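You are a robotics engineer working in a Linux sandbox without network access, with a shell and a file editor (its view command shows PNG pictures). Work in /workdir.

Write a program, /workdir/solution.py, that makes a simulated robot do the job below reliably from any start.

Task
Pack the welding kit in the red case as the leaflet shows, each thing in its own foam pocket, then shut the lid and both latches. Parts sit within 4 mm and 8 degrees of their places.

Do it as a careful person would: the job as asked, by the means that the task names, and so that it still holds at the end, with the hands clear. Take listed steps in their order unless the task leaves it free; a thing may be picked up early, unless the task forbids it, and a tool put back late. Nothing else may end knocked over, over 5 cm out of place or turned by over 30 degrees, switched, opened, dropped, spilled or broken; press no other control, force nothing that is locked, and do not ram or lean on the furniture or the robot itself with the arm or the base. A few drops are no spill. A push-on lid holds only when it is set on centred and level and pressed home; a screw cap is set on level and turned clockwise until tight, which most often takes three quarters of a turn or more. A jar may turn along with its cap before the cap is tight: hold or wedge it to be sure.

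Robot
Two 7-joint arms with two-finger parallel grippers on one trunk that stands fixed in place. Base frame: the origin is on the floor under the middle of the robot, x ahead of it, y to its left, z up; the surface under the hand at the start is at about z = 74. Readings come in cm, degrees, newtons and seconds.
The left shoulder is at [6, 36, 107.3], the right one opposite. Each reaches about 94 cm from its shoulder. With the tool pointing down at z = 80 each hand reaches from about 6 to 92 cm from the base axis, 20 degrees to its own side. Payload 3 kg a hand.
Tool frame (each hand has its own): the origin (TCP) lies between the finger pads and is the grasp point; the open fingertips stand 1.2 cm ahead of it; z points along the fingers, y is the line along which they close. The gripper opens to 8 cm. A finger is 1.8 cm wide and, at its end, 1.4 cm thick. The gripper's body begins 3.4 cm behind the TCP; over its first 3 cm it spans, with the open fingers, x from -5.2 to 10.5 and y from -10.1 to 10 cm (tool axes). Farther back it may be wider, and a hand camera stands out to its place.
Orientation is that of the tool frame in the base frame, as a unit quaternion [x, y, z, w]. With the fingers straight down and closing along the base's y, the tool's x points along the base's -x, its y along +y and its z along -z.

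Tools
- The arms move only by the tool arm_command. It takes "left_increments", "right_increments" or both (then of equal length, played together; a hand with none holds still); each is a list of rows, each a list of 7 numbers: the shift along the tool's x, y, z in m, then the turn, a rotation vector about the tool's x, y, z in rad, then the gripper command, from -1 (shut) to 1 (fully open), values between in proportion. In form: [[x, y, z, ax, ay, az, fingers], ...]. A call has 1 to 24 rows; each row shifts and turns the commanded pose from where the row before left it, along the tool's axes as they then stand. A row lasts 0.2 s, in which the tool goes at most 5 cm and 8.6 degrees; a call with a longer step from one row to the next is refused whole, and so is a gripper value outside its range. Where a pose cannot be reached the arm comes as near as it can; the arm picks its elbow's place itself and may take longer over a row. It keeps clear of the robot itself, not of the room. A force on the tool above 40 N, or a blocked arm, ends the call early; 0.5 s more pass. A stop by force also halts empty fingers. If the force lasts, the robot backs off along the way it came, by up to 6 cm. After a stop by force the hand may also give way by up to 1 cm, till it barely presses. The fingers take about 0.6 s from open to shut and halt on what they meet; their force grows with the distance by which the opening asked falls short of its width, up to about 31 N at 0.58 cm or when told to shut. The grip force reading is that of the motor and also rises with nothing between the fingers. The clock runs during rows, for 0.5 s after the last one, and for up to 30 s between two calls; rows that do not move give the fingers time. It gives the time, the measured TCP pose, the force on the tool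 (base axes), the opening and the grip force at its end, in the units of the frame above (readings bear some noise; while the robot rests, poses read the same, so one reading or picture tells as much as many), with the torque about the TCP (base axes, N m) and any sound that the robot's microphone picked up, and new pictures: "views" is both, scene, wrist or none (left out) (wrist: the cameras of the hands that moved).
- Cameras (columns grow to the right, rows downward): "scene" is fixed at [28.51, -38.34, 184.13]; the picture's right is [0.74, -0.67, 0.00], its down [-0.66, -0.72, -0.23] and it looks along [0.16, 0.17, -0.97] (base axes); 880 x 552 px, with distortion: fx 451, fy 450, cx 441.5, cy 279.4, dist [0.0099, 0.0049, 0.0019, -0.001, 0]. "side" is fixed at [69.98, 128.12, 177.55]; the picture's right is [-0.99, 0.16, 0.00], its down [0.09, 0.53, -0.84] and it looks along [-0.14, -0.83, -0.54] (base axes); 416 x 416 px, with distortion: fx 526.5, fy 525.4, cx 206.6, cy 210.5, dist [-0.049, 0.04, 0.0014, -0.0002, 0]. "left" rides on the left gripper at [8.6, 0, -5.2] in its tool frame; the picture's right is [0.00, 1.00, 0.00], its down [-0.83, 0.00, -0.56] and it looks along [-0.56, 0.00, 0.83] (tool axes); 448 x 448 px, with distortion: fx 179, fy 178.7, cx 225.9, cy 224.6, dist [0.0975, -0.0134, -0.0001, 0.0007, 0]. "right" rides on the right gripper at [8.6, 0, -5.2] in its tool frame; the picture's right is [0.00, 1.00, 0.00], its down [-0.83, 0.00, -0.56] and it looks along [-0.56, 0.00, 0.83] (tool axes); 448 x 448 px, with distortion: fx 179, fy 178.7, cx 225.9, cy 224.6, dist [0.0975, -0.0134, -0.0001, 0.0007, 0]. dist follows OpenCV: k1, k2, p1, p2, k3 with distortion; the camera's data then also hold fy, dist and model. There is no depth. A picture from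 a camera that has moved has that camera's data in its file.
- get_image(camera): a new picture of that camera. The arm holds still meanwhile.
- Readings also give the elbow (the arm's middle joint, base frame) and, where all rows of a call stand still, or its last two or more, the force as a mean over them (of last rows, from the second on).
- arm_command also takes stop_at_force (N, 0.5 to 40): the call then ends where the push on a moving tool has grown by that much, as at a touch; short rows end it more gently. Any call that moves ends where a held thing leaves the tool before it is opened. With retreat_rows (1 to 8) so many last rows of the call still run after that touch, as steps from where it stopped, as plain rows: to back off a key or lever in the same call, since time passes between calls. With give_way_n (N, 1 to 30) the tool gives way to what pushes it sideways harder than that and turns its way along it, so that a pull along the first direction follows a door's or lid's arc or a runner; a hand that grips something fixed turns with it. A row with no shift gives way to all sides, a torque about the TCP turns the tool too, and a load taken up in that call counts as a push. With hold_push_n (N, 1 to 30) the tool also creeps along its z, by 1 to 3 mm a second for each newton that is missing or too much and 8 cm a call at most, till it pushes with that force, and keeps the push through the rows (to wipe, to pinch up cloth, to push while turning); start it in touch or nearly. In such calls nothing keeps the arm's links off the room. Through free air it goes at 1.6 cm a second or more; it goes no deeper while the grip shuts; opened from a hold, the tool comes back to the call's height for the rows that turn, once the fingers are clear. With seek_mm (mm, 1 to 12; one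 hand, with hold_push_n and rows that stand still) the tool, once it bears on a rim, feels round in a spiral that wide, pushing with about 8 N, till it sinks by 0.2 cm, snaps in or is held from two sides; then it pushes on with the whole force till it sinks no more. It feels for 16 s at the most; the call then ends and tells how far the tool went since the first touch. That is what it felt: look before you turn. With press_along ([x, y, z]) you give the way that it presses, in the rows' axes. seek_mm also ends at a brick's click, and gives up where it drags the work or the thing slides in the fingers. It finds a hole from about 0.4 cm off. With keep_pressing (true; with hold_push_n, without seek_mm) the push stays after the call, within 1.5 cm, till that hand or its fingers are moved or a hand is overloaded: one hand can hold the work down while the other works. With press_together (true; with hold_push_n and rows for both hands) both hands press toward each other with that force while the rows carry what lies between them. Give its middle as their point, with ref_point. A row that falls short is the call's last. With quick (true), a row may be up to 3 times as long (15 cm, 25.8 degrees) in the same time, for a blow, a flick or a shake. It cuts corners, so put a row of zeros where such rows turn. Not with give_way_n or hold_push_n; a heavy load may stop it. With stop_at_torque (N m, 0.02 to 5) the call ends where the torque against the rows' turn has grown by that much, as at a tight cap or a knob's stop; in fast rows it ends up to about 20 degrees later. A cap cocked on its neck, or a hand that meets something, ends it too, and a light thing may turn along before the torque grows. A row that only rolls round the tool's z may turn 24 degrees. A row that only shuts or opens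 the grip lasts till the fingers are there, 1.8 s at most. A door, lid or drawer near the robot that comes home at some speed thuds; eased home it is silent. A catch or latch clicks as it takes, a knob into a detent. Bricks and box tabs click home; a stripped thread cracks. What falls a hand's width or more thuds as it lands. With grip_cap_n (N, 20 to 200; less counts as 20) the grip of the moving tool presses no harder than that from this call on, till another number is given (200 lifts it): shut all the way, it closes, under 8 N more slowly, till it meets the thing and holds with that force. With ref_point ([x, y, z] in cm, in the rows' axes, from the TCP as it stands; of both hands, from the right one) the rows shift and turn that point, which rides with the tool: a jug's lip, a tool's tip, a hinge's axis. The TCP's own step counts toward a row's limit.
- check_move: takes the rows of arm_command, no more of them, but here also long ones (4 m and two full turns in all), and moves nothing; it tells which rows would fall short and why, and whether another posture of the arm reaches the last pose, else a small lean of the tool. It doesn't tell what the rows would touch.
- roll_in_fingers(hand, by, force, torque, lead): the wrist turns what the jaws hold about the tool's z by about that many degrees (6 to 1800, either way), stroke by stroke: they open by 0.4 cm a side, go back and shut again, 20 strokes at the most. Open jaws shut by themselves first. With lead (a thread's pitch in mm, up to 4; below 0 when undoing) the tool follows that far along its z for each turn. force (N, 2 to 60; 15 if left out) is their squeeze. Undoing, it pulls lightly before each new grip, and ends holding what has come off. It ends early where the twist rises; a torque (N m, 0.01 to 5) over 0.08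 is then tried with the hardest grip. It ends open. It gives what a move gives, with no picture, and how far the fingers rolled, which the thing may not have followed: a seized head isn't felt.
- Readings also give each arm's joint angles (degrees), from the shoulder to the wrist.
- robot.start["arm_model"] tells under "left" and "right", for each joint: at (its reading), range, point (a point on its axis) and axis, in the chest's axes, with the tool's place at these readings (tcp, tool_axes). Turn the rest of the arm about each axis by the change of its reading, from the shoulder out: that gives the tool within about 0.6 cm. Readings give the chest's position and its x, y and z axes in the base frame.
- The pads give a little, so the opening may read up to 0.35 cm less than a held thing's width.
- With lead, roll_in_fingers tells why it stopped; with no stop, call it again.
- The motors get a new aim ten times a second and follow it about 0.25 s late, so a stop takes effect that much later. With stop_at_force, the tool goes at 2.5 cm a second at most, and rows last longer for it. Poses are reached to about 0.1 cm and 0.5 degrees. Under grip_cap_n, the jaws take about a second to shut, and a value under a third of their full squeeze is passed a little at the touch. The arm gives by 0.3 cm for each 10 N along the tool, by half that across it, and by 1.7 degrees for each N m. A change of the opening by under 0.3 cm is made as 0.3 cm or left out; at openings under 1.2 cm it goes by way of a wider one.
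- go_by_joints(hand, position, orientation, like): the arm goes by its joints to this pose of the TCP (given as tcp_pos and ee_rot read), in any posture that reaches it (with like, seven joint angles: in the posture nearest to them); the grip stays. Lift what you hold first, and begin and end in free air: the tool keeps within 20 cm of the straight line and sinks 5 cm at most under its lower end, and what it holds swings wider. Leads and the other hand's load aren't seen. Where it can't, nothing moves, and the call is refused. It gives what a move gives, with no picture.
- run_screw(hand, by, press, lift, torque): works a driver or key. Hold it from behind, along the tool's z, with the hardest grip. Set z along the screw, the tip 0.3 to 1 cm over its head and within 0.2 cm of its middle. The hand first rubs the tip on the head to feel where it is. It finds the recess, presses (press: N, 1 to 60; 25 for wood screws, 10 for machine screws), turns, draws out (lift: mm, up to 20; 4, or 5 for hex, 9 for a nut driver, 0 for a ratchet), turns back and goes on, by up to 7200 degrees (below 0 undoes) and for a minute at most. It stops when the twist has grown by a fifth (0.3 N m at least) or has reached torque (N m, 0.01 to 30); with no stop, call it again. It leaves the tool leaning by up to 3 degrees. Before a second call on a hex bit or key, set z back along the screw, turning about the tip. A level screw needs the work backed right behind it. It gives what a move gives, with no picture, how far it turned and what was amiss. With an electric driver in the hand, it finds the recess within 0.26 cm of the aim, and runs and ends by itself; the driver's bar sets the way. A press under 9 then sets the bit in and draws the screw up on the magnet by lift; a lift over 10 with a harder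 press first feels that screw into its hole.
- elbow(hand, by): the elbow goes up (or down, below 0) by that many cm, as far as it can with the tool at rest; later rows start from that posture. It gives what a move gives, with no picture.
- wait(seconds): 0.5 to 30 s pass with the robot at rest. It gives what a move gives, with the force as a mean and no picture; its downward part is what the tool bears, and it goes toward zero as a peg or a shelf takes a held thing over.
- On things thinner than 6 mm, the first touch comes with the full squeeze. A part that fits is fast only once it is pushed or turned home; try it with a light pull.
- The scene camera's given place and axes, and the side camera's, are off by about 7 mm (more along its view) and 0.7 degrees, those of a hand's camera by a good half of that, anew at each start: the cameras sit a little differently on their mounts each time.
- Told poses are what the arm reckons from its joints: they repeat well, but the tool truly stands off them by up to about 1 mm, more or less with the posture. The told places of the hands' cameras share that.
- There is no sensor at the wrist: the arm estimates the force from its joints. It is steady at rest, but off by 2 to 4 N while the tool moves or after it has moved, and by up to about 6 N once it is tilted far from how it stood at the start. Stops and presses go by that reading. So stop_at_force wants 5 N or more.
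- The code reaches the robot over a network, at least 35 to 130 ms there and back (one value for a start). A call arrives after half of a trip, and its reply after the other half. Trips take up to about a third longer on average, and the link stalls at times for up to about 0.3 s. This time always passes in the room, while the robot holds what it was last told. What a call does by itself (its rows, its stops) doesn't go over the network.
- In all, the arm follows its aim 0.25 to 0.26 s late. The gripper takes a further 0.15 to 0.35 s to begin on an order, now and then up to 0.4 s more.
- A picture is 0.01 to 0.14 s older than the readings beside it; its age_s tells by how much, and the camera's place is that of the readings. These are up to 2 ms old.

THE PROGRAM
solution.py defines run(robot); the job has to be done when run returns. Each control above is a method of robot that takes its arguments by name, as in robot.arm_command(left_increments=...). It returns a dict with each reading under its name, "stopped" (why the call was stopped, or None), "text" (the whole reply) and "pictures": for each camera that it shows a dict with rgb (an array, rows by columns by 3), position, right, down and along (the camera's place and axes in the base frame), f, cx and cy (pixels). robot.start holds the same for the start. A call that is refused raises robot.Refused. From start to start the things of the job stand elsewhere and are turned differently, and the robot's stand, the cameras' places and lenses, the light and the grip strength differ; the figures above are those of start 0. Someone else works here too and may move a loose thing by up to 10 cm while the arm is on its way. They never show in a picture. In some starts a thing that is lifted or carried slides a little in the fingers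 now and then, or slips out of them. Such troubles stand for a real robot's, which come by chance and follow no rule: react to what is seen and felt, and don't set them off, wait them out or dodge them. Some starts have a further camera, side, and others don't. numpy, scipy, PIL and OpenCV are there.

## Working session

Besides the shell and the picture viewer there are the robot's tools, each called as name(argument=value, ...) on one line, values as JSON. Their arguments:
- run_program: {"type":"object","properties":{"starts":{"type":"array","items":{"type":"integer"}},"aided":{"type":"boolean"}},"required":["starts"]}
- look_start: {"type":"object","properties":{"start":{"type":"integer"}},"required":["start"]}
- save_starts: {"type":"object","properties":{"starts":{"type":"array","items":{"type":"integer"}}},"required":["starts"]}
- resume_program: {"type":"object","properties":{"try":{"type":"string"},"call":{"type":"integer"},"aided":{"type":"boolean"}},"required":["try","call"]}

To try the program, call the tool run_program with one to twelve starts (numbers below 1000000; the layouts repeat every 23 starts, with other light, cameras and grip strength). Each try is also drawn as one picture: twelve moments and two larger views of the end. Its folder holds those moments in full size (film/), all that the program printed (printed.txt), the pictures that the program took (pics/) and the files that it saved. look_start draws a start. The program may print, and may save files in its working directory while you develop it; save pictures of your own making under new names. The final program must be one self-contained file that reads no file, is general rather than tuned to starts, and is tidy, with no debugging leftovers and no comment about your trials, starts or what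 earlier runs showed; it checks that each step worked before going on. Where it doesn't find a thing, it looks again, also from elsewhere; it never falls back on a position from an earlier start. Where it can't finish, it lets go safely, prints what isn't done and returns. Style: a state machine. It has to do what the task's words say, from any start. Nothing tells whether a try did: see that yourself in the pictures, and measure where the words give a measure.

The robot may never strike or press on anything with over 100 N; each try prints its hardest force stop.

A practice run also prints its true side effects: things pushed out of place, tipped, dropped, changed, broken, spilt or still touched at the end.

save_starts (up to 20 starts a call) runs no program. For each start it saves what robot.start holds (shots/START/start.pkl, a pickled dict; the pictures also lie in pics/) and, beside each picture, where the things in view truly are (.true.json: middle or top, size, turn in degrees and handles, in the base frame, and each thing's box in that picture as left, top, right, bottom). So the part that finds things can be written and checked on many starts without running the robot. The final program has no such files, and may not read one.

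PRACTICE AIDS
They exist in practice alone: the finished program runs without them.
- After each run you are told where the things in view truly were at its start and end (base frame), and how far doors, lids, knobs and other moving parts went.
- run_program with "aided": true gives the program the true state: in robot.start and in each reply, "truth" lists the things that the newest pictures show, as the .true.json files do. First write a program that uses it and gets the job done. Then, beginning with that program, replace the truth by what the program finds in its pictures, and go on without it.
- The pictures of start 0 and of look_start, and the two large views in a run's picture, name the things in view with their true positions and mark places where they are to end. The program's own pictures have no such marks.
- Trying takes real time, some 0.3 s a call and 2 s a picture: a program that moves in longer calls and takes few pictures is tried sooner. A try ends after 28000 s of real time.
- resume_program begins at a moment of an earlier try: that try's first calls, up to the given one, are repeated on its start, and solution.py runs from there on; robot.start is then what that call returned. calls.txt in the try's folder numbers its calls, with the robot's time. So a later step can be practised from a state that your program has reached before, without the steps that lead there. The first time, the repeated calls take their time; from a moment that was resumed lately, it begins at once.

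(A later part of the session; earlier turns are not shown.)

```bash
cd /workdir; ls runs | grep 039; cmp solution.py tmp/clean_039.py && echo same; wc solution.py; ls runs/039_start191; ls runs/039_start191/film; cat runs/039_start191/printed.txt
```

```text
039_start184
039_start187
039_start189
039_start191
039_start193
039_start195
039_start197
039_start198
039_start199
039_start201
039_start203
039_start204
same
  2521  15499 129712 solution.py
calls.txt
film
film.png
pics
printed.txt
solution.py
00_0s.png
01_55s.png
02_93s.png
03_184s.png
04_312s.png
05_498s.png
06_688s.png
07_940s.png
08_1165s.png
09_1439s.png
10_1683s.png
11_2028s.png
PICK: the right arm did not get through (out of reach)
PICK: the stand foot has slipped out of the fingers
The kit is packed, the lid shut and both latches closed.
```

View /workdir/runs/039_start191/film.png

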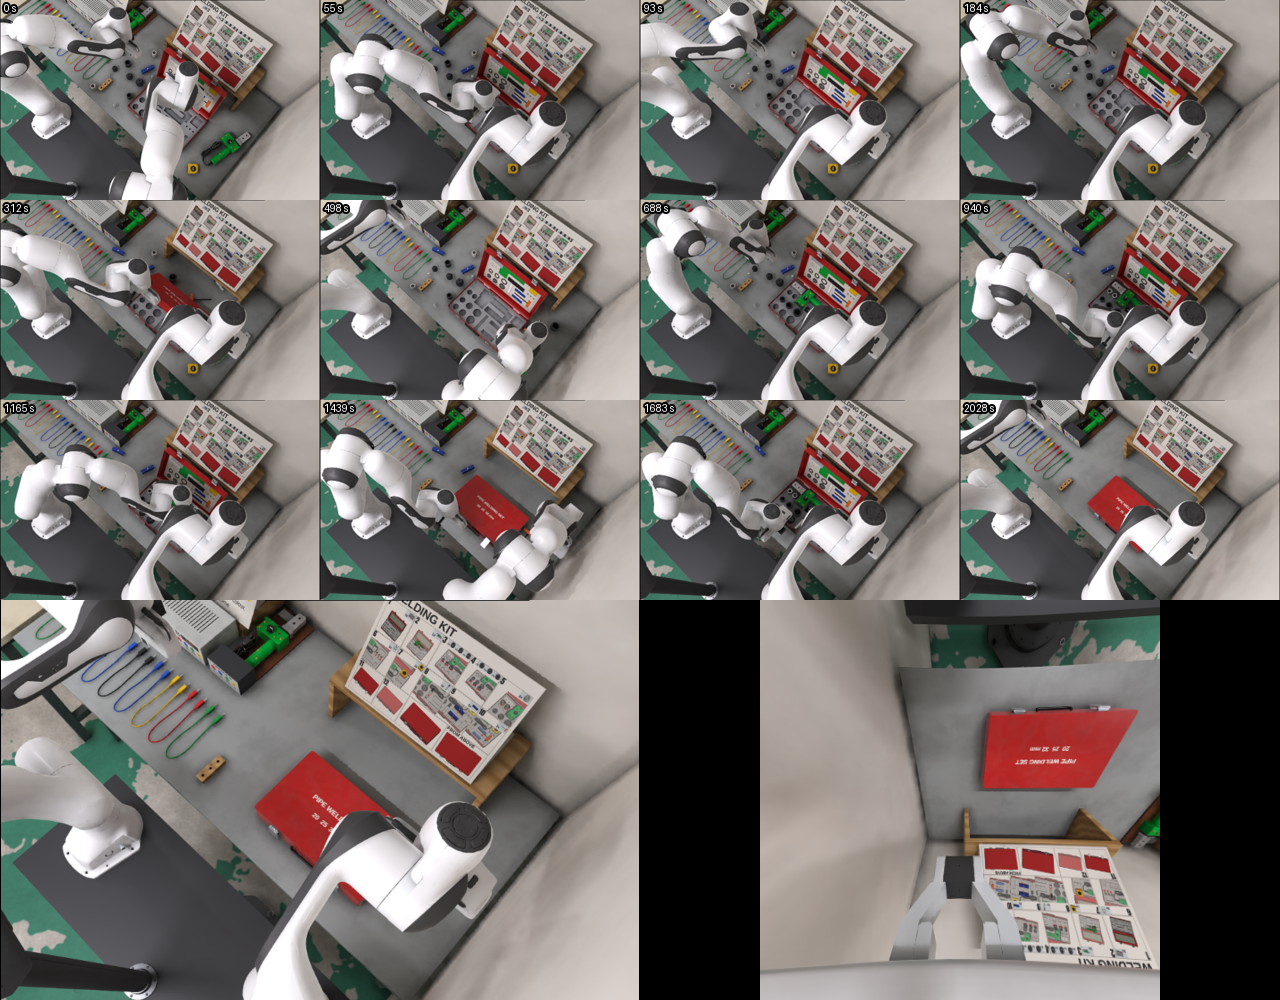

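View /workdir/runs/039_start191/film/11_2028s.png

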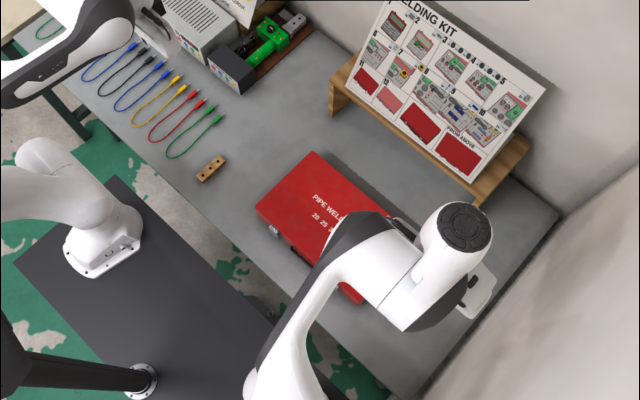

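```bash
cd /workdir; python3 - <<'E'
from PIL import Image, ImageDraw
import glob
runs=sorted(glob.glob('runs/039_start*'))
for k in range(2):
    W=Image.new('RGB',(1560,1200))
    for i,r in enumerate(runs[k*6:k*6+6]):
        im=Image.open(r+'/film.png').convert('RGB')
        a=im.crop((0,600,640,1000)).resize((420,262))
        b=im.crop((760,600,1160,1000)).resize((360,360))
        x=(i%2)*780;y=(i//2)*400
        W.paste(a,(x,y+30));W.paste(b,(x+420,y+30))
        ImageDraw.Draw(W).text((x+5,y+10),r,fill=(255,255,0))
    W.save(f'tmp/end039_{k}.png')
E
for r in runs/039_start*; do echo "== $r"; tail -n 12 $r/calls.txt | cut -c1-200 | grep -i -c click; grep -ci click $r/calls.txt; done; tail -n 30 runs/039_start191/calls.txt | cut -c1-250
```

```text
== runs/039_start184
0
0
== runs/039_start187
0
0
== runs/039_start189
0
0
== runs/039_start191
0
0
== runs/039_start193
0
0
== runs/039_start195
0
0
== runs/039_start197
0
0
== runs/039_start198
0
0
== runs/039_start199
0
0
== runs/039_start201
0
0
== runs/039_start203
0
0
== runs/039_start204
0
0
951 1960.3 s arm_command
952 1965.7 s arm_command
953 1969.7 s arm_command
954 1973.3 s arm_command
955 1975.1 s arm_command
956 1976.3 s arm_command
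957 1979.0 s arm_command
958 1980.7 s go_by_joints
959 1982.3 s go_by_joints
960 1984.6 s go_by_joints
961 1986.0 s go_by_joints
962 1988.3 s go_by_joints
963 1993.7 s arm_command
964 1994.6 s arm_command
965 1995.6 s arm_command
966 1998.8 s arm_command
967 2001.2 s arm_command
968 2003.4 s go_by_joints
969 2005.1 s go_by_joints
970 2007.3 s go_by_joints
971 2009.5 s go_by_joints
972 2010.9 s go_by_joints
973 2012.3 s go_by_joints
974 2017.7 s arm_command
975 2018.7 s arm_command
976 2019.7 s arm_command
977 2023.0 s arm_command
978 2024.4 s go_by_joints
979 2026.1 s go_by_joints
980 2027.5 s go_by_joints
```

View /workdir/tmp/end039_0.png

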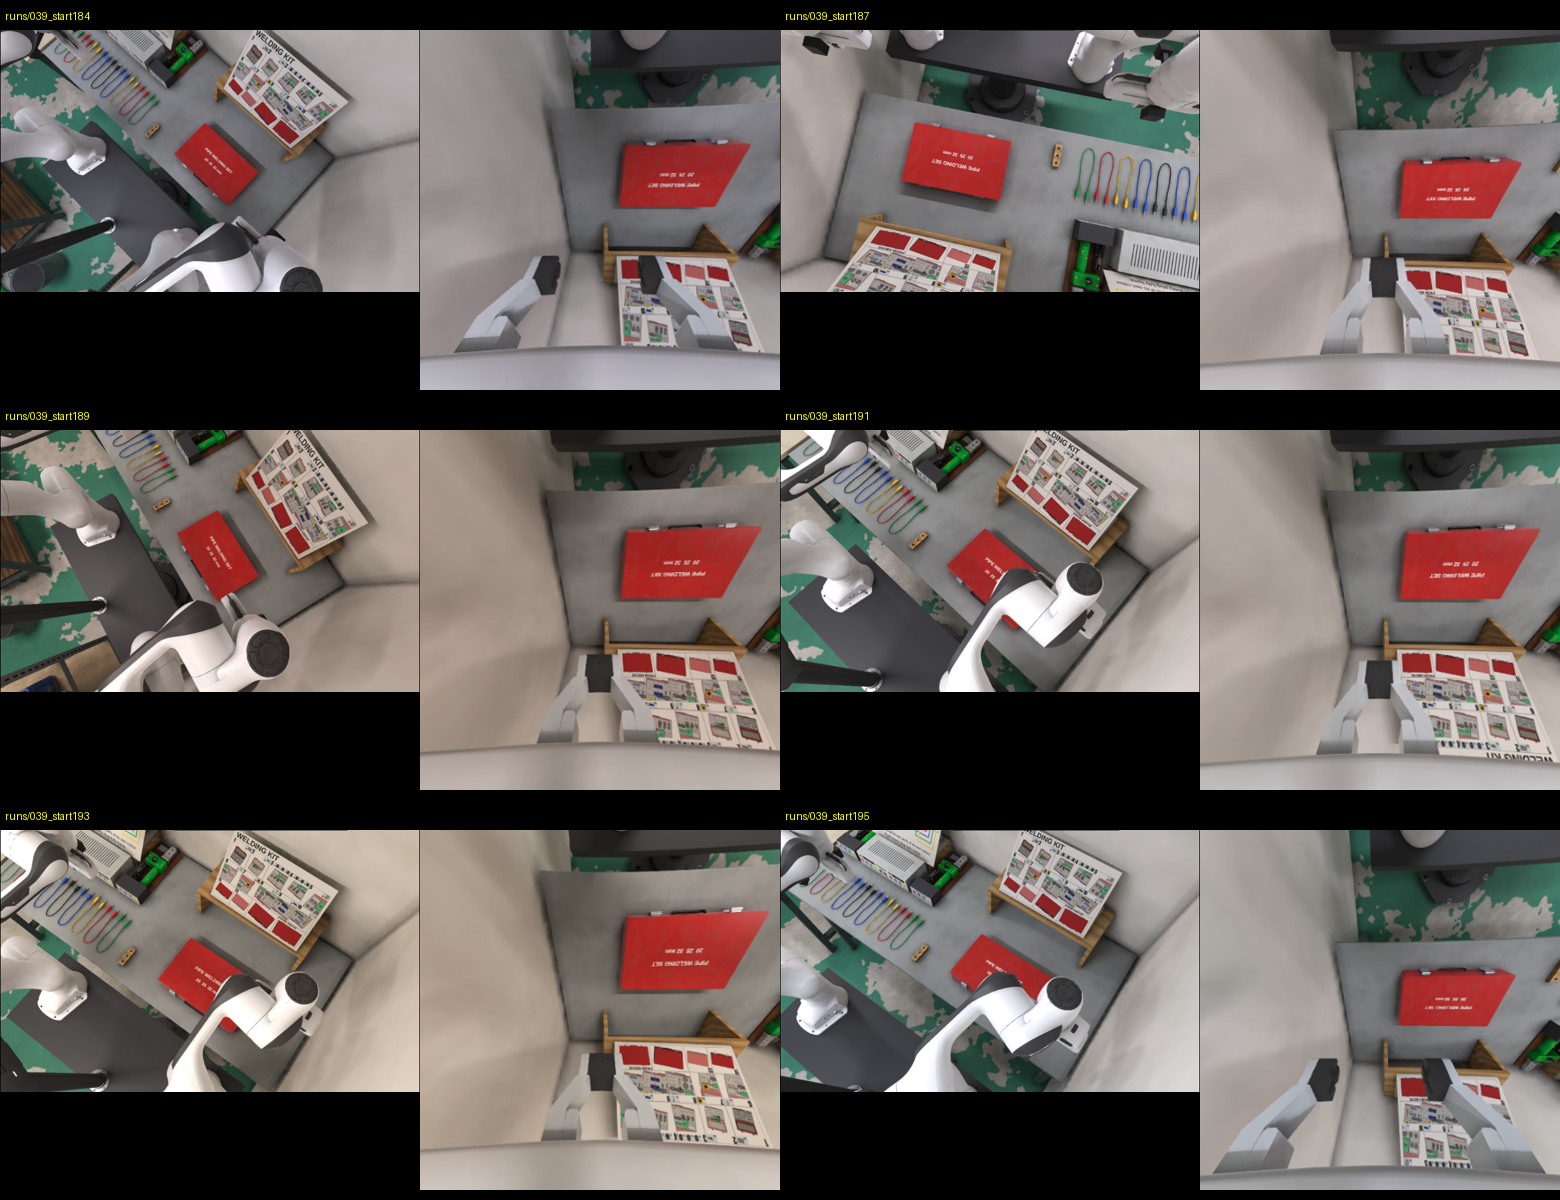

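View /workdir/tmp/end039_1.png

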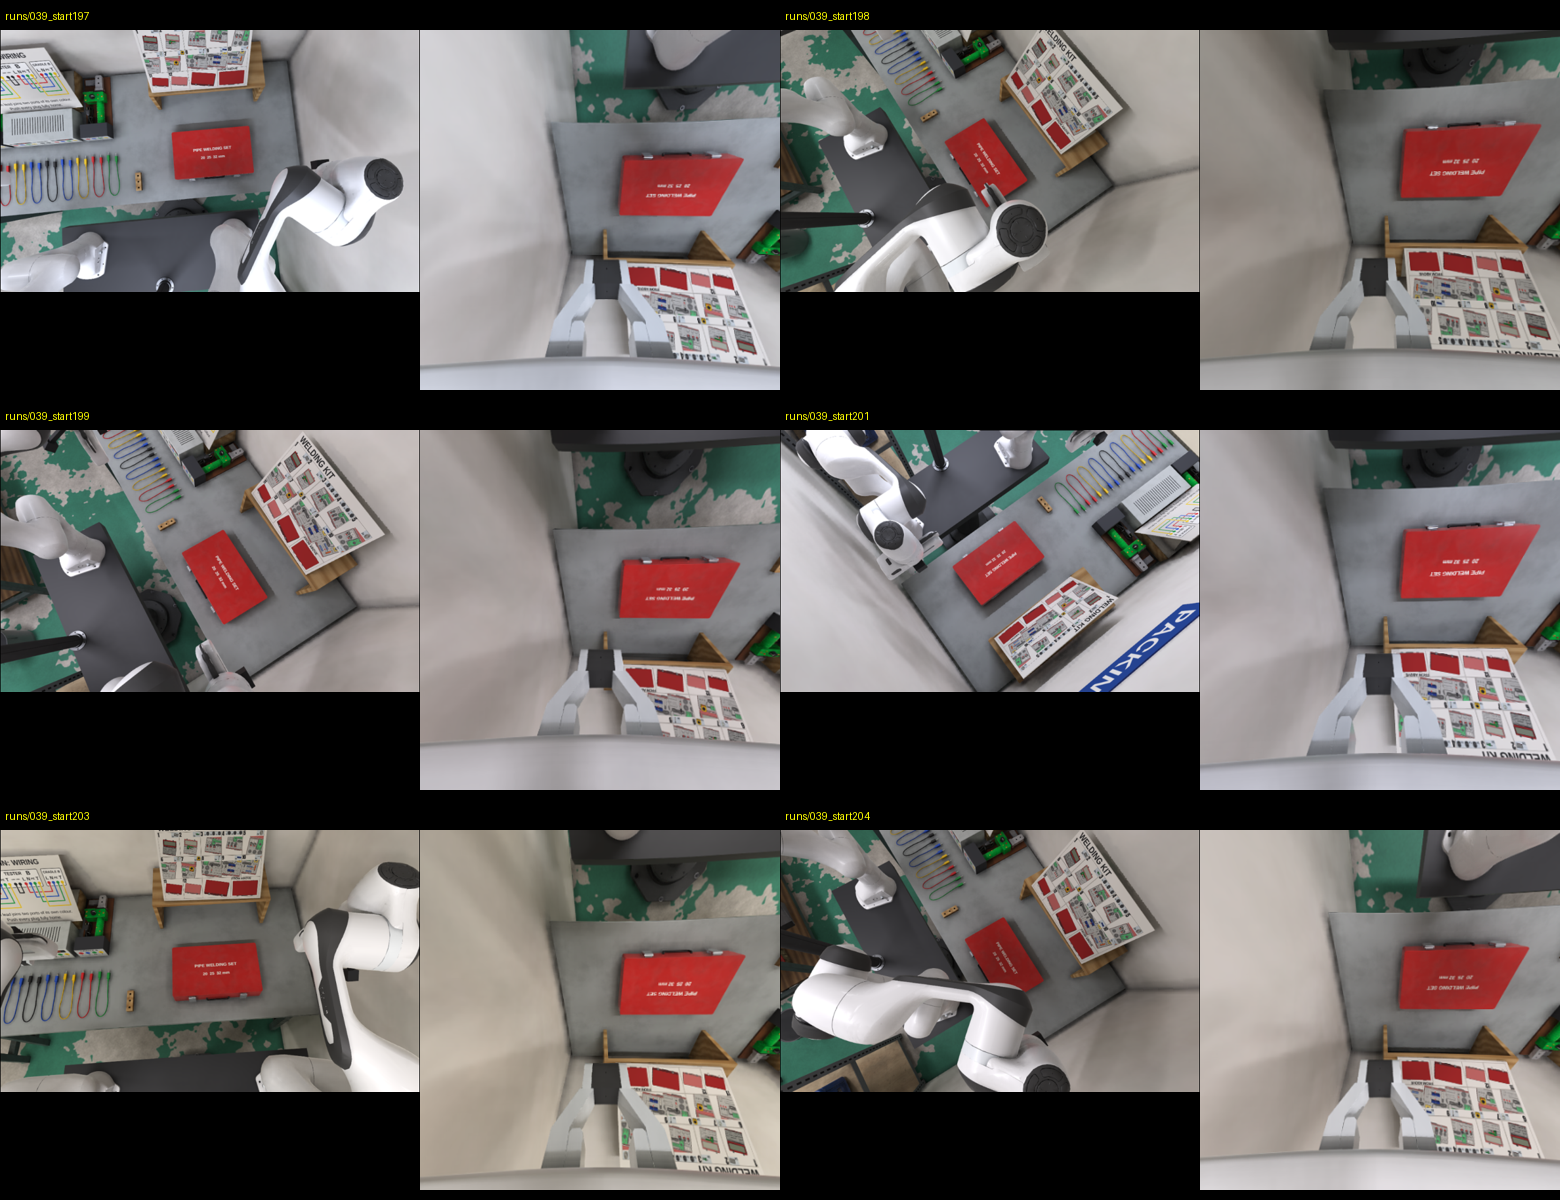

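```bash
cd /workdir; for s in 191 197 198 199 201; do echo == $s; cat runs/039_start$s/printed.txt; grep -v -E "arm_command$|go_by_joints$|get_image$|check_move$" runs/039_start$s/calls.txt | head; done; cat build.sh final.sh; ls dev tmp | head -80
```

```text
== 191
PICK: the right arm did not get through (out of reach)
PICK: the stand foot has slipped out of the fingers
The kit is packed, the lid shut and both latches closed.
== 197
The kit is packed, the lid shut and both latches closed.
== 198
PICK: the fingers closed to 0.0 cm on the stand foot
SET_DOWN: the left arm did not get through (out of reach)
SET_DOWN: the left arm did not get through (out of reach)
INSERT: the stand foot does not go in
The kit is packed, the lid shut and both latches closed.
== 199
INSERT: the stand foot has slipped out of the fingers
PICK: the key has slipped out of the fingers
The kit is packed, the lid shut and both latches closed.
== 201
INSERT: the small cup die does not go in
INSERT: the small cup die does not go in
INSERT: the small cup die does not go in
INSERT: the small cup die has slipped out of the fingers
PICK: the right arm did not get through (stopped in row 11 (right hand): the force on the tool changed by as much as was asked; the commanded pose now lies on the row's line, as far along as the tool got)
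The kit is packed, the lid shut and both latches closed.
#!/bin/bash
cd /workdir && cat src/[a-g]_*.py "$@" > solution.py
#!/bin/bash
cd /workdir && cat src/[a-g]_*.py | grep -v '^ *note(' > solution.py
dev:
debug.py
drop.py
e1.py
e2.py
e3.py
e4.py
e5.py
j1.py
j2.py
k1.py
k10.py
k11.py
k12.py
k2.py
k3.py
k4.py
k5.py
k6.py
k7.py
k8.py
k9.py
resume.py
xlib.py

tmp:
a.png
a0.txt
a1.txt
allfake.sh
allfeas.sh
b.png
base.pkl
c.png
cal_015_start100.pkl
cal_015_start101.pkl
cal_015_start102.pkl
cal_015_start103.pkl
cal_015_start104.pkl
cal_015_start105.pkl
cal_015_start106.pkl
cal_015_start107.pkl
cal_015_start108.pkl
cal_015_start109.pkl
cal_015_start110.pkl
cal_015_start111.pkl
case0.json
clean_039.py
debug.txt
det.py
dig.py
dims.py
dims2.py
e1.py
e2.py
e3.py
ed1.py
ed2.py
ed3.py
ed4.py
ed5.py
end039_0.png
end039_1.png
f1.txt
f2.txt
fake
fake.py
fake_out.txt
falls.py
feas.py
fk_13.txt
fk_7.txt
foamcal.py
foamfit.py
found0.pkl
found1.pkl
geo.py
inspects.pkl
keys.pkl
layouts.pkl
```

```bash
cd /workdir; wc -l src/*; cat dev/debug.py; cat src/d_arm.py
```

```text
   261 src/a_geometry.py
   278 src/b_models.py
   308 src/c_vision.py
   236 src/d_arm.py
   251 src/e_scene.py
   622 src/f_plan.py
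   579 src/g_job.py
  2535 total


# ---- development only: notes and logs
import pickle, time, os
np.set_printoptions(suppress=True, precision=2, linewidth=170)
LOG = dict(log=[], notes=[])
import builtins
_dbg = open('debug.txt', 'w')
def print(*a, show=False):
    builtins.print(*a, file=_dbg, flush=True)
    if show: builtins.print(*a)
_look = Arm.look
def _logged_look(self):
    v = _look(self); r = self.reply
    pic = {k: x for k, x in r['pictures'][self.side].items()}
    LOG['log'].append(dict(side=self.side, pic=pic, tool=self.pose, width=self.width, truth=r.get('truth'), time=r['time'], load=self.load and (self.load.kind.name, self.load.pose.copy())))
    return v
Arm.look = _logged_look
def _delta(a, b):
    return f"d{(a[:3,3]-b[:3,3])} r{Rotation.from_matrix(a[:3,:3]@b[:3,:3].T).as_rotvec(degrees=True).round(1)}"
def snapshot(job, **more):
    s = job.scene; h = job.hold
    LOG.setdefault('snaps', []).append(dict(case=s.case.copy(), bench=s.bench.copy(), lid=s.lid, folds=dict(s.folds), n=len(LOG['log']), call=CALLS[0],
        loose=[(p.kind.name, p.pose.copy(), p.staged) for p in s.loose], packed={POCKETS.index(k): v.copy() for k, v in s.packed.items()},
        hold=h and (h.arm.side, h.latch, h.tilts, h.low), arms=[(a.pose.copy(), a.angles.copy(), a.width) for a in job.arms], **more))
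def note(job, what, *a):
    t = max(arm.reply['time'] for arm in job.arms); n = len(LOG['log']) - 1
    if isinstance(what, State):
        extra = ''
        if what in (State.INSPECT, State.PICK, State.PULL):
            p = job.plan; g = p.part.pose @ p.grasp.before
            extra = f"{p.part.kind.name} {carry(inverse(job.scene.bench),p.part.pose[:3,3])[:2].round(1)} {p.arm.side} yaw{np.degrees(np.arctan2(-g[0,1]-g[1,0],g[1,1]-g[0,0])):.0f} slant{slant(g):.0f} skew{apart(p.grasp.before,p.grasp.after)[1]:.0f} open{p.opening:.1f} lid{job.scene.lid} {'direct' if p.direct else ''} {'' if p.pull is None else p.pull}"
        if what is State.CHOOSE and job.scene and len(job.scene.loose) != getattr(job, '_n', 0) - 1:
            extra = ' '.join(f"{p.kind.name.replace(' ','')[:9]}{tuple(carry(inverse(job.scene.bench),p.pose[:3,3])[:2].round().astype(int).tolist())+((round(heading(p.pose)),) if p.kind.repeat else ())}".replace(' ','') for p in job.scene.loose)
        if what is State.CHOOSE: job._n = len(job.scene.loose)
        if what in (State.CHOOSE, State.SEARCH, State.RECOVER, State.TRACE) and job.scene: snapshot(job, state=what.name, lost=job.lost and (job.lost.kind.name, job.lost.pose))
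        print(f"[{t:.0f}s cpu{time.process_time():.0f} call{CALLS[0]}] {what.name} {extra}")
    elif a and isinstance(a[0], Fit):
        f = a[0]; ref = a[1]
        if what == 'load': text = _delta(inverse(a[3]) @ f.pose, inverse(a[3]) @ ref)
        else: text = _delta(f.pose, ref)
        print(f"   #{n} {what} {f.agreement:.2f} n{f.count} {text}" + (f" z{f.pose[2,3]:.2f} t{np.degrees(np.arccos(np.clip(f.pose[2,2],-1,1))):.0f}" if what != 'load' else ''))
        LOG['notes'].append((n, what, f.pose, a[2].name if len(a) > 2 else None, job.scene and job.scene.case.copy()))
    elif a and isinstance(a[0], Arm):
        print(f"   {what} {_delta(a[0].pose, a[1])} F{np.array(a[0].reply[a[0].side+'_contact_force'])} w{a[0].width} q{a[0].angles.round()} {a[2:]}")
    else:
        print('  ', what, *a)
_follow = Scene.follow_case
def _logged_follow(self, view, solids=()):
    before = self.case; found = _follow(self, view, solids); note(JOB[0], "case", found or Fit(before), before); return found
Scene.follow_case = _logged_follow
JOB = []
CALLS = [0]
class Counting:
    def __init__(s, r): s.r = r
    def __getattr__(s, k):
        f = getattr(s.r, k)
        if k in ('start', 'Refused'): return f
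        def call(**kw):
            CALLS[0] += 1; out = f(**kw)
            heard = [l for l in out['text'].split('\n') if 'heard' in l]
            if heard or out.get('stopped'): print(f"      call{CALLS[0]} {k}", heard, out.get('stopped'))
            return out
        return call
def script(job): job.run()
def run(robot):
    job = Job(Counting(robot)); JOB[:] = [job]
    try: script(job)
    finally:
        LOG.update(case=job.scene and job.scene.bench, mounts={a.side: a.mount for a in job.arms}, cameras={a.side: a.camera for a in job.arms})
        print('mounts', [(a.mount[:3,3], turn_of(a.mount)) for a in job.arms])
        pickle.dump(LOG, open('log.pkl', 'wb'))


# ---------------------------------------------------------------------------- the arms

class Setback(Exception):
    """A step did not work out as planned."""


class NoWay(Setback):
    """No move could be planned."""


@dataclass
class Load:
    """A part in the fingers: its frame in the tool's, its width, and how well the camera saw it there."""
    kind: Kind
    pose: np.ndarray
    width: float
    agreement: float = 0.0


class Arm:
    """One arm: its readings, its kinematics with the elbow up, and its moves."""

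    BODY = {side: Skin(cloud(body, 1.1), 3.5) for side, body in BODIES.items()}
    FINGER = Skin(cloud(FINGER, 0.4), 1.2)
    ELBOW_PLAY = np.array([0.5, 0.5, 1, 1, 1, 1.5, 1.5, 1.5, 1.5, 1.5, 1])
    CENTRING = np.array([0, 0, 1.0, 0, 0.15, 0, 0])
    JOINT_MARGINS = np.array([[10, -10], [8, -8], [20, -20], [30, -3], [20, -20], [8, -8], [10, -10]])

    def __init__(self, robot, side):
        self.robot, self.side = robot, side
        model = robot.start["arm_model"][side]
        chest = frame(robot.start["chest position"])
        chest[:3, :3] = np.transpose(robot.start["chest axes"])
        self.rest_angles = np.array(model["at"], float)
        self.limits = np.array(model["range"], float) + self.JOINT_MARGINS
        self.pivots = carry(chest, model["point"])
        self.axes = unit(np.array(model["axis"]) @ chest[:3, :3].T)
        self.shoulder, self.sense = self.pivots[0], np.sign(self.axes[0, 2])
        self.column = disc(11, -35, 8).moved(frame(self.shoulder))
        self.parking = tool(self.shoulder + (32, 0, 20))
        self.sounds = ""
        self.read(robot.start)
        self.camera = inverse(self.pose) @ camera_frame(robot.start["pictures"][side])
        self.mount = np.eye(4)
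        self.load = None
        self.rest_pose = self.aim = self.pose
        self.opening = min(self.width, FULL_OPENING)

    def read(self, reply):
        self.reply = reply
        self.pose = frame(reply[self.side + "_tcp_pos"],
                          Rotation.from_quat(reply[self.side + "_ee_rot"]).as_rotvec(degrees=True))
        self.width = reply[self.side + "_width"]
        self.angles = np.array(reply[self.side + "_joint angles"], float)
        self.sounds += "".join(line for line in reply["text"].splitlines() if "heard" in line)

    def make_way(self, y):
        """Moves the parking place out on the arm's own side, if it lies within 27 cm of that y."""
        side = np.sign(self.shoulder[1])
        out = max(0.0, 27 - side * (self.shoulder[1] - y))
        self.parking = tool(self.shoulder + (32 - 0.4 * out, side * out, 20))

    @property
    def holds_load(self):
        return self.width > self.load.width - min(0.8, 0.6 * self.load.width)

    # Kinematics

    def chain(self, angles):
        """The joints' points and axes and the tool's pose, for each row of joint angles."""
        motion = np.tile(np.eye(4), (len(angles), 1, 1))
        pivots, axes = [], []
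        for pivot, axis, change in zip(self.pivots, self.axes, np.radians(angles - self.rest_angles).T):
            pivots.append(motion[:, :3, :3] @ pivot + motion[:, :3, 3])
            axes.append(motion[:, :3, :3] @ axis)
            step = np.tile(np.eye(4), (len(angles), 1, 1))
            step[:, :3, :3] = Rotation.from_rotvec(change[:, None] * axis).as_matrix()
            step[:, :3, 3] = pivot - step[:, :3, :3] @ pivot
            motion = motion @ step
        return np.stack(pivots, 1), np.stack(axes, 1), motion @ self.rest_pose

    def slopes(self, angles):
        """The tool's pose, and how each joint shifts it (in units of 30 cm) and turns it."""
        pivots, axes, poses = self.chain(angles)
        return poses, np.concatenate([np.cross(axes, poses[:, None, :3, 3] - pivots) / 30, axes], 2)

    def postures(self, poses, excess=0.0):
        """The joint angles for each pose, and whether they are well in range, or at most so many degrees out."""
        poses = np.array(poses)
        wrists = poses[:, :3, 3] - 21 * poses[:, :3, 2] - self.shoulder
        yaw = np.degrees(np.arctan2(-poses[:, 0, 1] - poses[:, 1, 0], poses[:, 1, 1] - poses[:, 0, 0]))
        middle, angles = self.limits[6].mean(), np.tile([0.0, 0, 0, 125, 0, 55, 0], (len(poses), 1))
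        angles[:, 0] = self.sense * bearing(wrists.T)
        angles[:, 6] = self.sense * (bearing(wrists.T) - yaw)
        for pull in np.geomspace(0.3, 3e-4, 14):
            reached, slopes = self.slopes(angles)
            twist = Rotation.from_matrix(poses[:, :3, :3] @ reached[:, :3, :3].transpose(0, 2, 1)).as_rotvec()
            miss = np.c_[(poses - reached)[:, :3, 3] / 30, twist]
            change = np.linalg.solve(slopes @ slopes.transpose(0, 2, 1) + pull * np.diag(self.CENTRING + 0.02),
                                     slopes @ miss[..., None] - pull * (self.CENTRING * np.radians(angles))[..., None])
            angles += np.degrees(np.clip(change[..., 0], -0.5, 0.5))
        angles[:, 6] = middle + (angles[:, 6] - middle + 180) % 360 - 180
        return angles, self.in_range(angles, excess) & (np.abs(miss).max(1) < 0.002)

    def in_range(self, angles, excess=0.0):
        return ((angles >= self.limits[:, 0] - excess) & (angles <= self.limits[:, 1] + excess)).all(1)

    def links(self, angles):
        """Balls that cover the links: their middles for each row of joint angles, and their radii."""
        pivots, axes, _ = self.chain(angles)
        wrist, inward, back = pivots[:, 5], axes[:, 5] * self.sense, unit(pivots[:, 3] - pivots[:, 5])
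        back = axes[:, 4] * np.sign((axes[:, 4] * back).sum(1, keepdims=True))
        balls = [(wrist + along * back + aside * inward, radius) for along, aside, radius in (
            (0, 1, 5.5), (0, 7.5, 5.8), (7, 7.5, 5.5), (14, 5, 6.5), (21, 1.5, 7), (29, 0, 7), (36, 0, 7.5))]
        balls += [(pivots[:, 3] + aside * axes[:, 3], 7.5) for aside in (-5, 5)]
        balls += [(pivots[:, 2], 7.5), ((pivots[:, 2] + pivots[:, 0]) / 2, 7)]
        return np.stack([middle for middle, _ in balls], 1), np.array([radius for _, radius in balls])

    @classmethod
    def hand_room(cls, side, poses, solids, opening, load=None, enough=1.5):
        """How much room the hand of a side has to spare at each pose; below zero if it touches."""
        aside = np.zeros_like(poses)
        aside[:, :3, 3] = poses[:, :3, 1] * np.reshape(opening, (-1, 1)) / 2
        skins = [(poses, cls.BODY[side], 0.3), (poses + aside, cls.FINGER, 0),
                 ((poses - aside) @ spin(z=180), cls.FINGER, 0)]
        spare = np.full(len(poses), float(enough))
        for at, skin, pad in skins + ([(poses @ load.pose, load.kind.skin, 0)] if load else []):
            free = spare > -0.5
            spare[free] = np.minimum(spare[free], skin.clearance(solids, at[free], enough + pad) - pad)
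        return spare

    def link_room(self, angles, solids):
        middles, radii = self.links(angles)
        return (distance(solids, middles) - radii - self.ELBOW_PLAY).min(1)

    def room_in(self, angles, solids, opening, load=None, enough=1.5):
        """How much room the whole arm has to spare in each posture."""
        return np.minimum(self.link_room(angles, solids),
                          self.hand_room(self.side, self.chain(angles)[2], solids + [self.column], opening, load, enough))

    def room(self, poses, solids, opening, load=None, enough=1.5):
        """How much room the whole arm has to spare at each pose; below zero where it cannot reach."""
        poses = np.reshape(poses, (-1, 4, 4))
        spare = self.hand_room(self.side, poses, solids + [self.column], opening, load, enough)
        free = spare > -0.3
        if free.any():
            angles, reachable = self.postures(poses[free])
            spare[free] = np.where(reachable, np.minimum(spare[free], self.link_room(angles, solids)), -1)
        return spare

    def solids(self, pose=None):
        """The arm as an obstacle, where it is or with its tool at a pose."""
        angles = self.angles[None] if pose is None else self.postures([pose])[0]
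        (middles,), radii = self.links(angles)
        balls = [*zip(middles, radii), *((self.shoulder + aside * self.chain(angles)[1][0, 1], 7.7) for aside in (-6, 6))]
        hand = BODIES[self.side] + fingers(self.width)
        hand += moved(self.load.pose, self.load.kind.solids) if self.load else []
        return (moved(self.pose if pose is None else pose, hand) + [self.column]
                + [disc(radius + 1, -radius, radius).moved(frame(middle)) for middle, radius in balls])

    # Moves

    def command(self, rows, **options):
        self.read(self.robot.arm_command(**{self.side + "_increments": rows}, **options))
        return self.reply["stopped"]

    def row(self, step=np.eye(4)):
        return [*map(float, step[:3, 3] / 100), *map(float, np.radians(turn_of(step))),
                float(np.clip(2 * self.opening / FULL_OPENING - 1, -1, 1))]

    def travel(self, *goals, step=2.0, turn=4.0, **options):
        """Goes straight through the poses, in rows of at most step and turn. Tells whether it was stopped."""
        poses = [self.aim]
        for goal in goals:
            start, change = poses[-1], inverse(poses[-1]) @ goal
            count = max(1, int(np.ceil(max(np.divide(apart(start, goal), (step, turn))) - 1e-6)))
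            poses += [start @ frame(change[:3, 3] * share, turn_of(change) * share)
                      for share in np.arange(1, count + 1) / count]
        rows = [self.row(inverse(a) @ b) for a, b in zip(poses, poses[1:])]
        for first in range(0, len(rows), 24):
            if self.command(rows[first:first + 24], **options):
                self.aim = self.pose
                return True
        self.aim = poses[-1]
        return False

    def move(self, *goals, **options):
        """Goes straight through the poses, where nothing should be in the way."""
        self.travel(*goals, **options)
        self.check_arrival()

    def glide(self, pose, angles):
        """Goes slowly, in rows, along the way that the joints would take to a pose in a posture."""
        self.move(*self.chain(np.linspace(self.angles, angles, 5))[2][1:-1], pose, step=1.6, turn=5)

    def swing(self, pose, angles):
        """Goes to a pose in a posture: by the joints, unless there is a load or the robot refuses that."""
        if self.load:
            self.glide(pose, angles)
            if np.abs(self.angles - angles).max() < 4:
                return
        try:
            self.read(self.robot.go_by_joints(hand=self.side, position=pose[:3, 3].tolist(), like=angles.tolist(),
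                                              orientation=Rotation.from_matrix(pose[:3, :3]).as_quat().tolist()))
            self.aim = pose
        except self.robot.Refused:
            self.glide(pose, angles)
        self.check_arrival()

    def check_arrival(self):
        far, angle = apart(self.pose, self.aim)
        if self.load and not self.holds_load:
            raise Setback(f"the {self.load.kind.name} has slipped out of the fingers")
        if self.reply["stopped"] or far > 1.0 or angle > 4:
            self.aim = self.pose
            raise Setback(f"the {self.side} arm did not get through ({self.reply['stopped'] or 'out of reach'})")

    def grip(self, opening, squeeze=200):
        self.opening = float(np.clip(opening, 0, FULL_OPENING))
        self.command([self.row()] * 4, grip_cap_n=squeeze)

    def release(self, gap):
        self.grip(self.load.width + gap + 0.2)
        self.load = None

    def lay_down(self):
        """Lowers the load onto whatever is under it and lets go."""
        self.travel(shift(z=BENCH_HEIGHT - self.aim[2, 3]) @ self.aim, step=0.3, stop_at_force=6)
        self.release(0.8)
        self.move(shift(z=5) @ self.aim, step=1)

    def look(self):
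        self.command([self.row()], views="wrist")
        return View(self.reply["pictures"][self.side], self)
```

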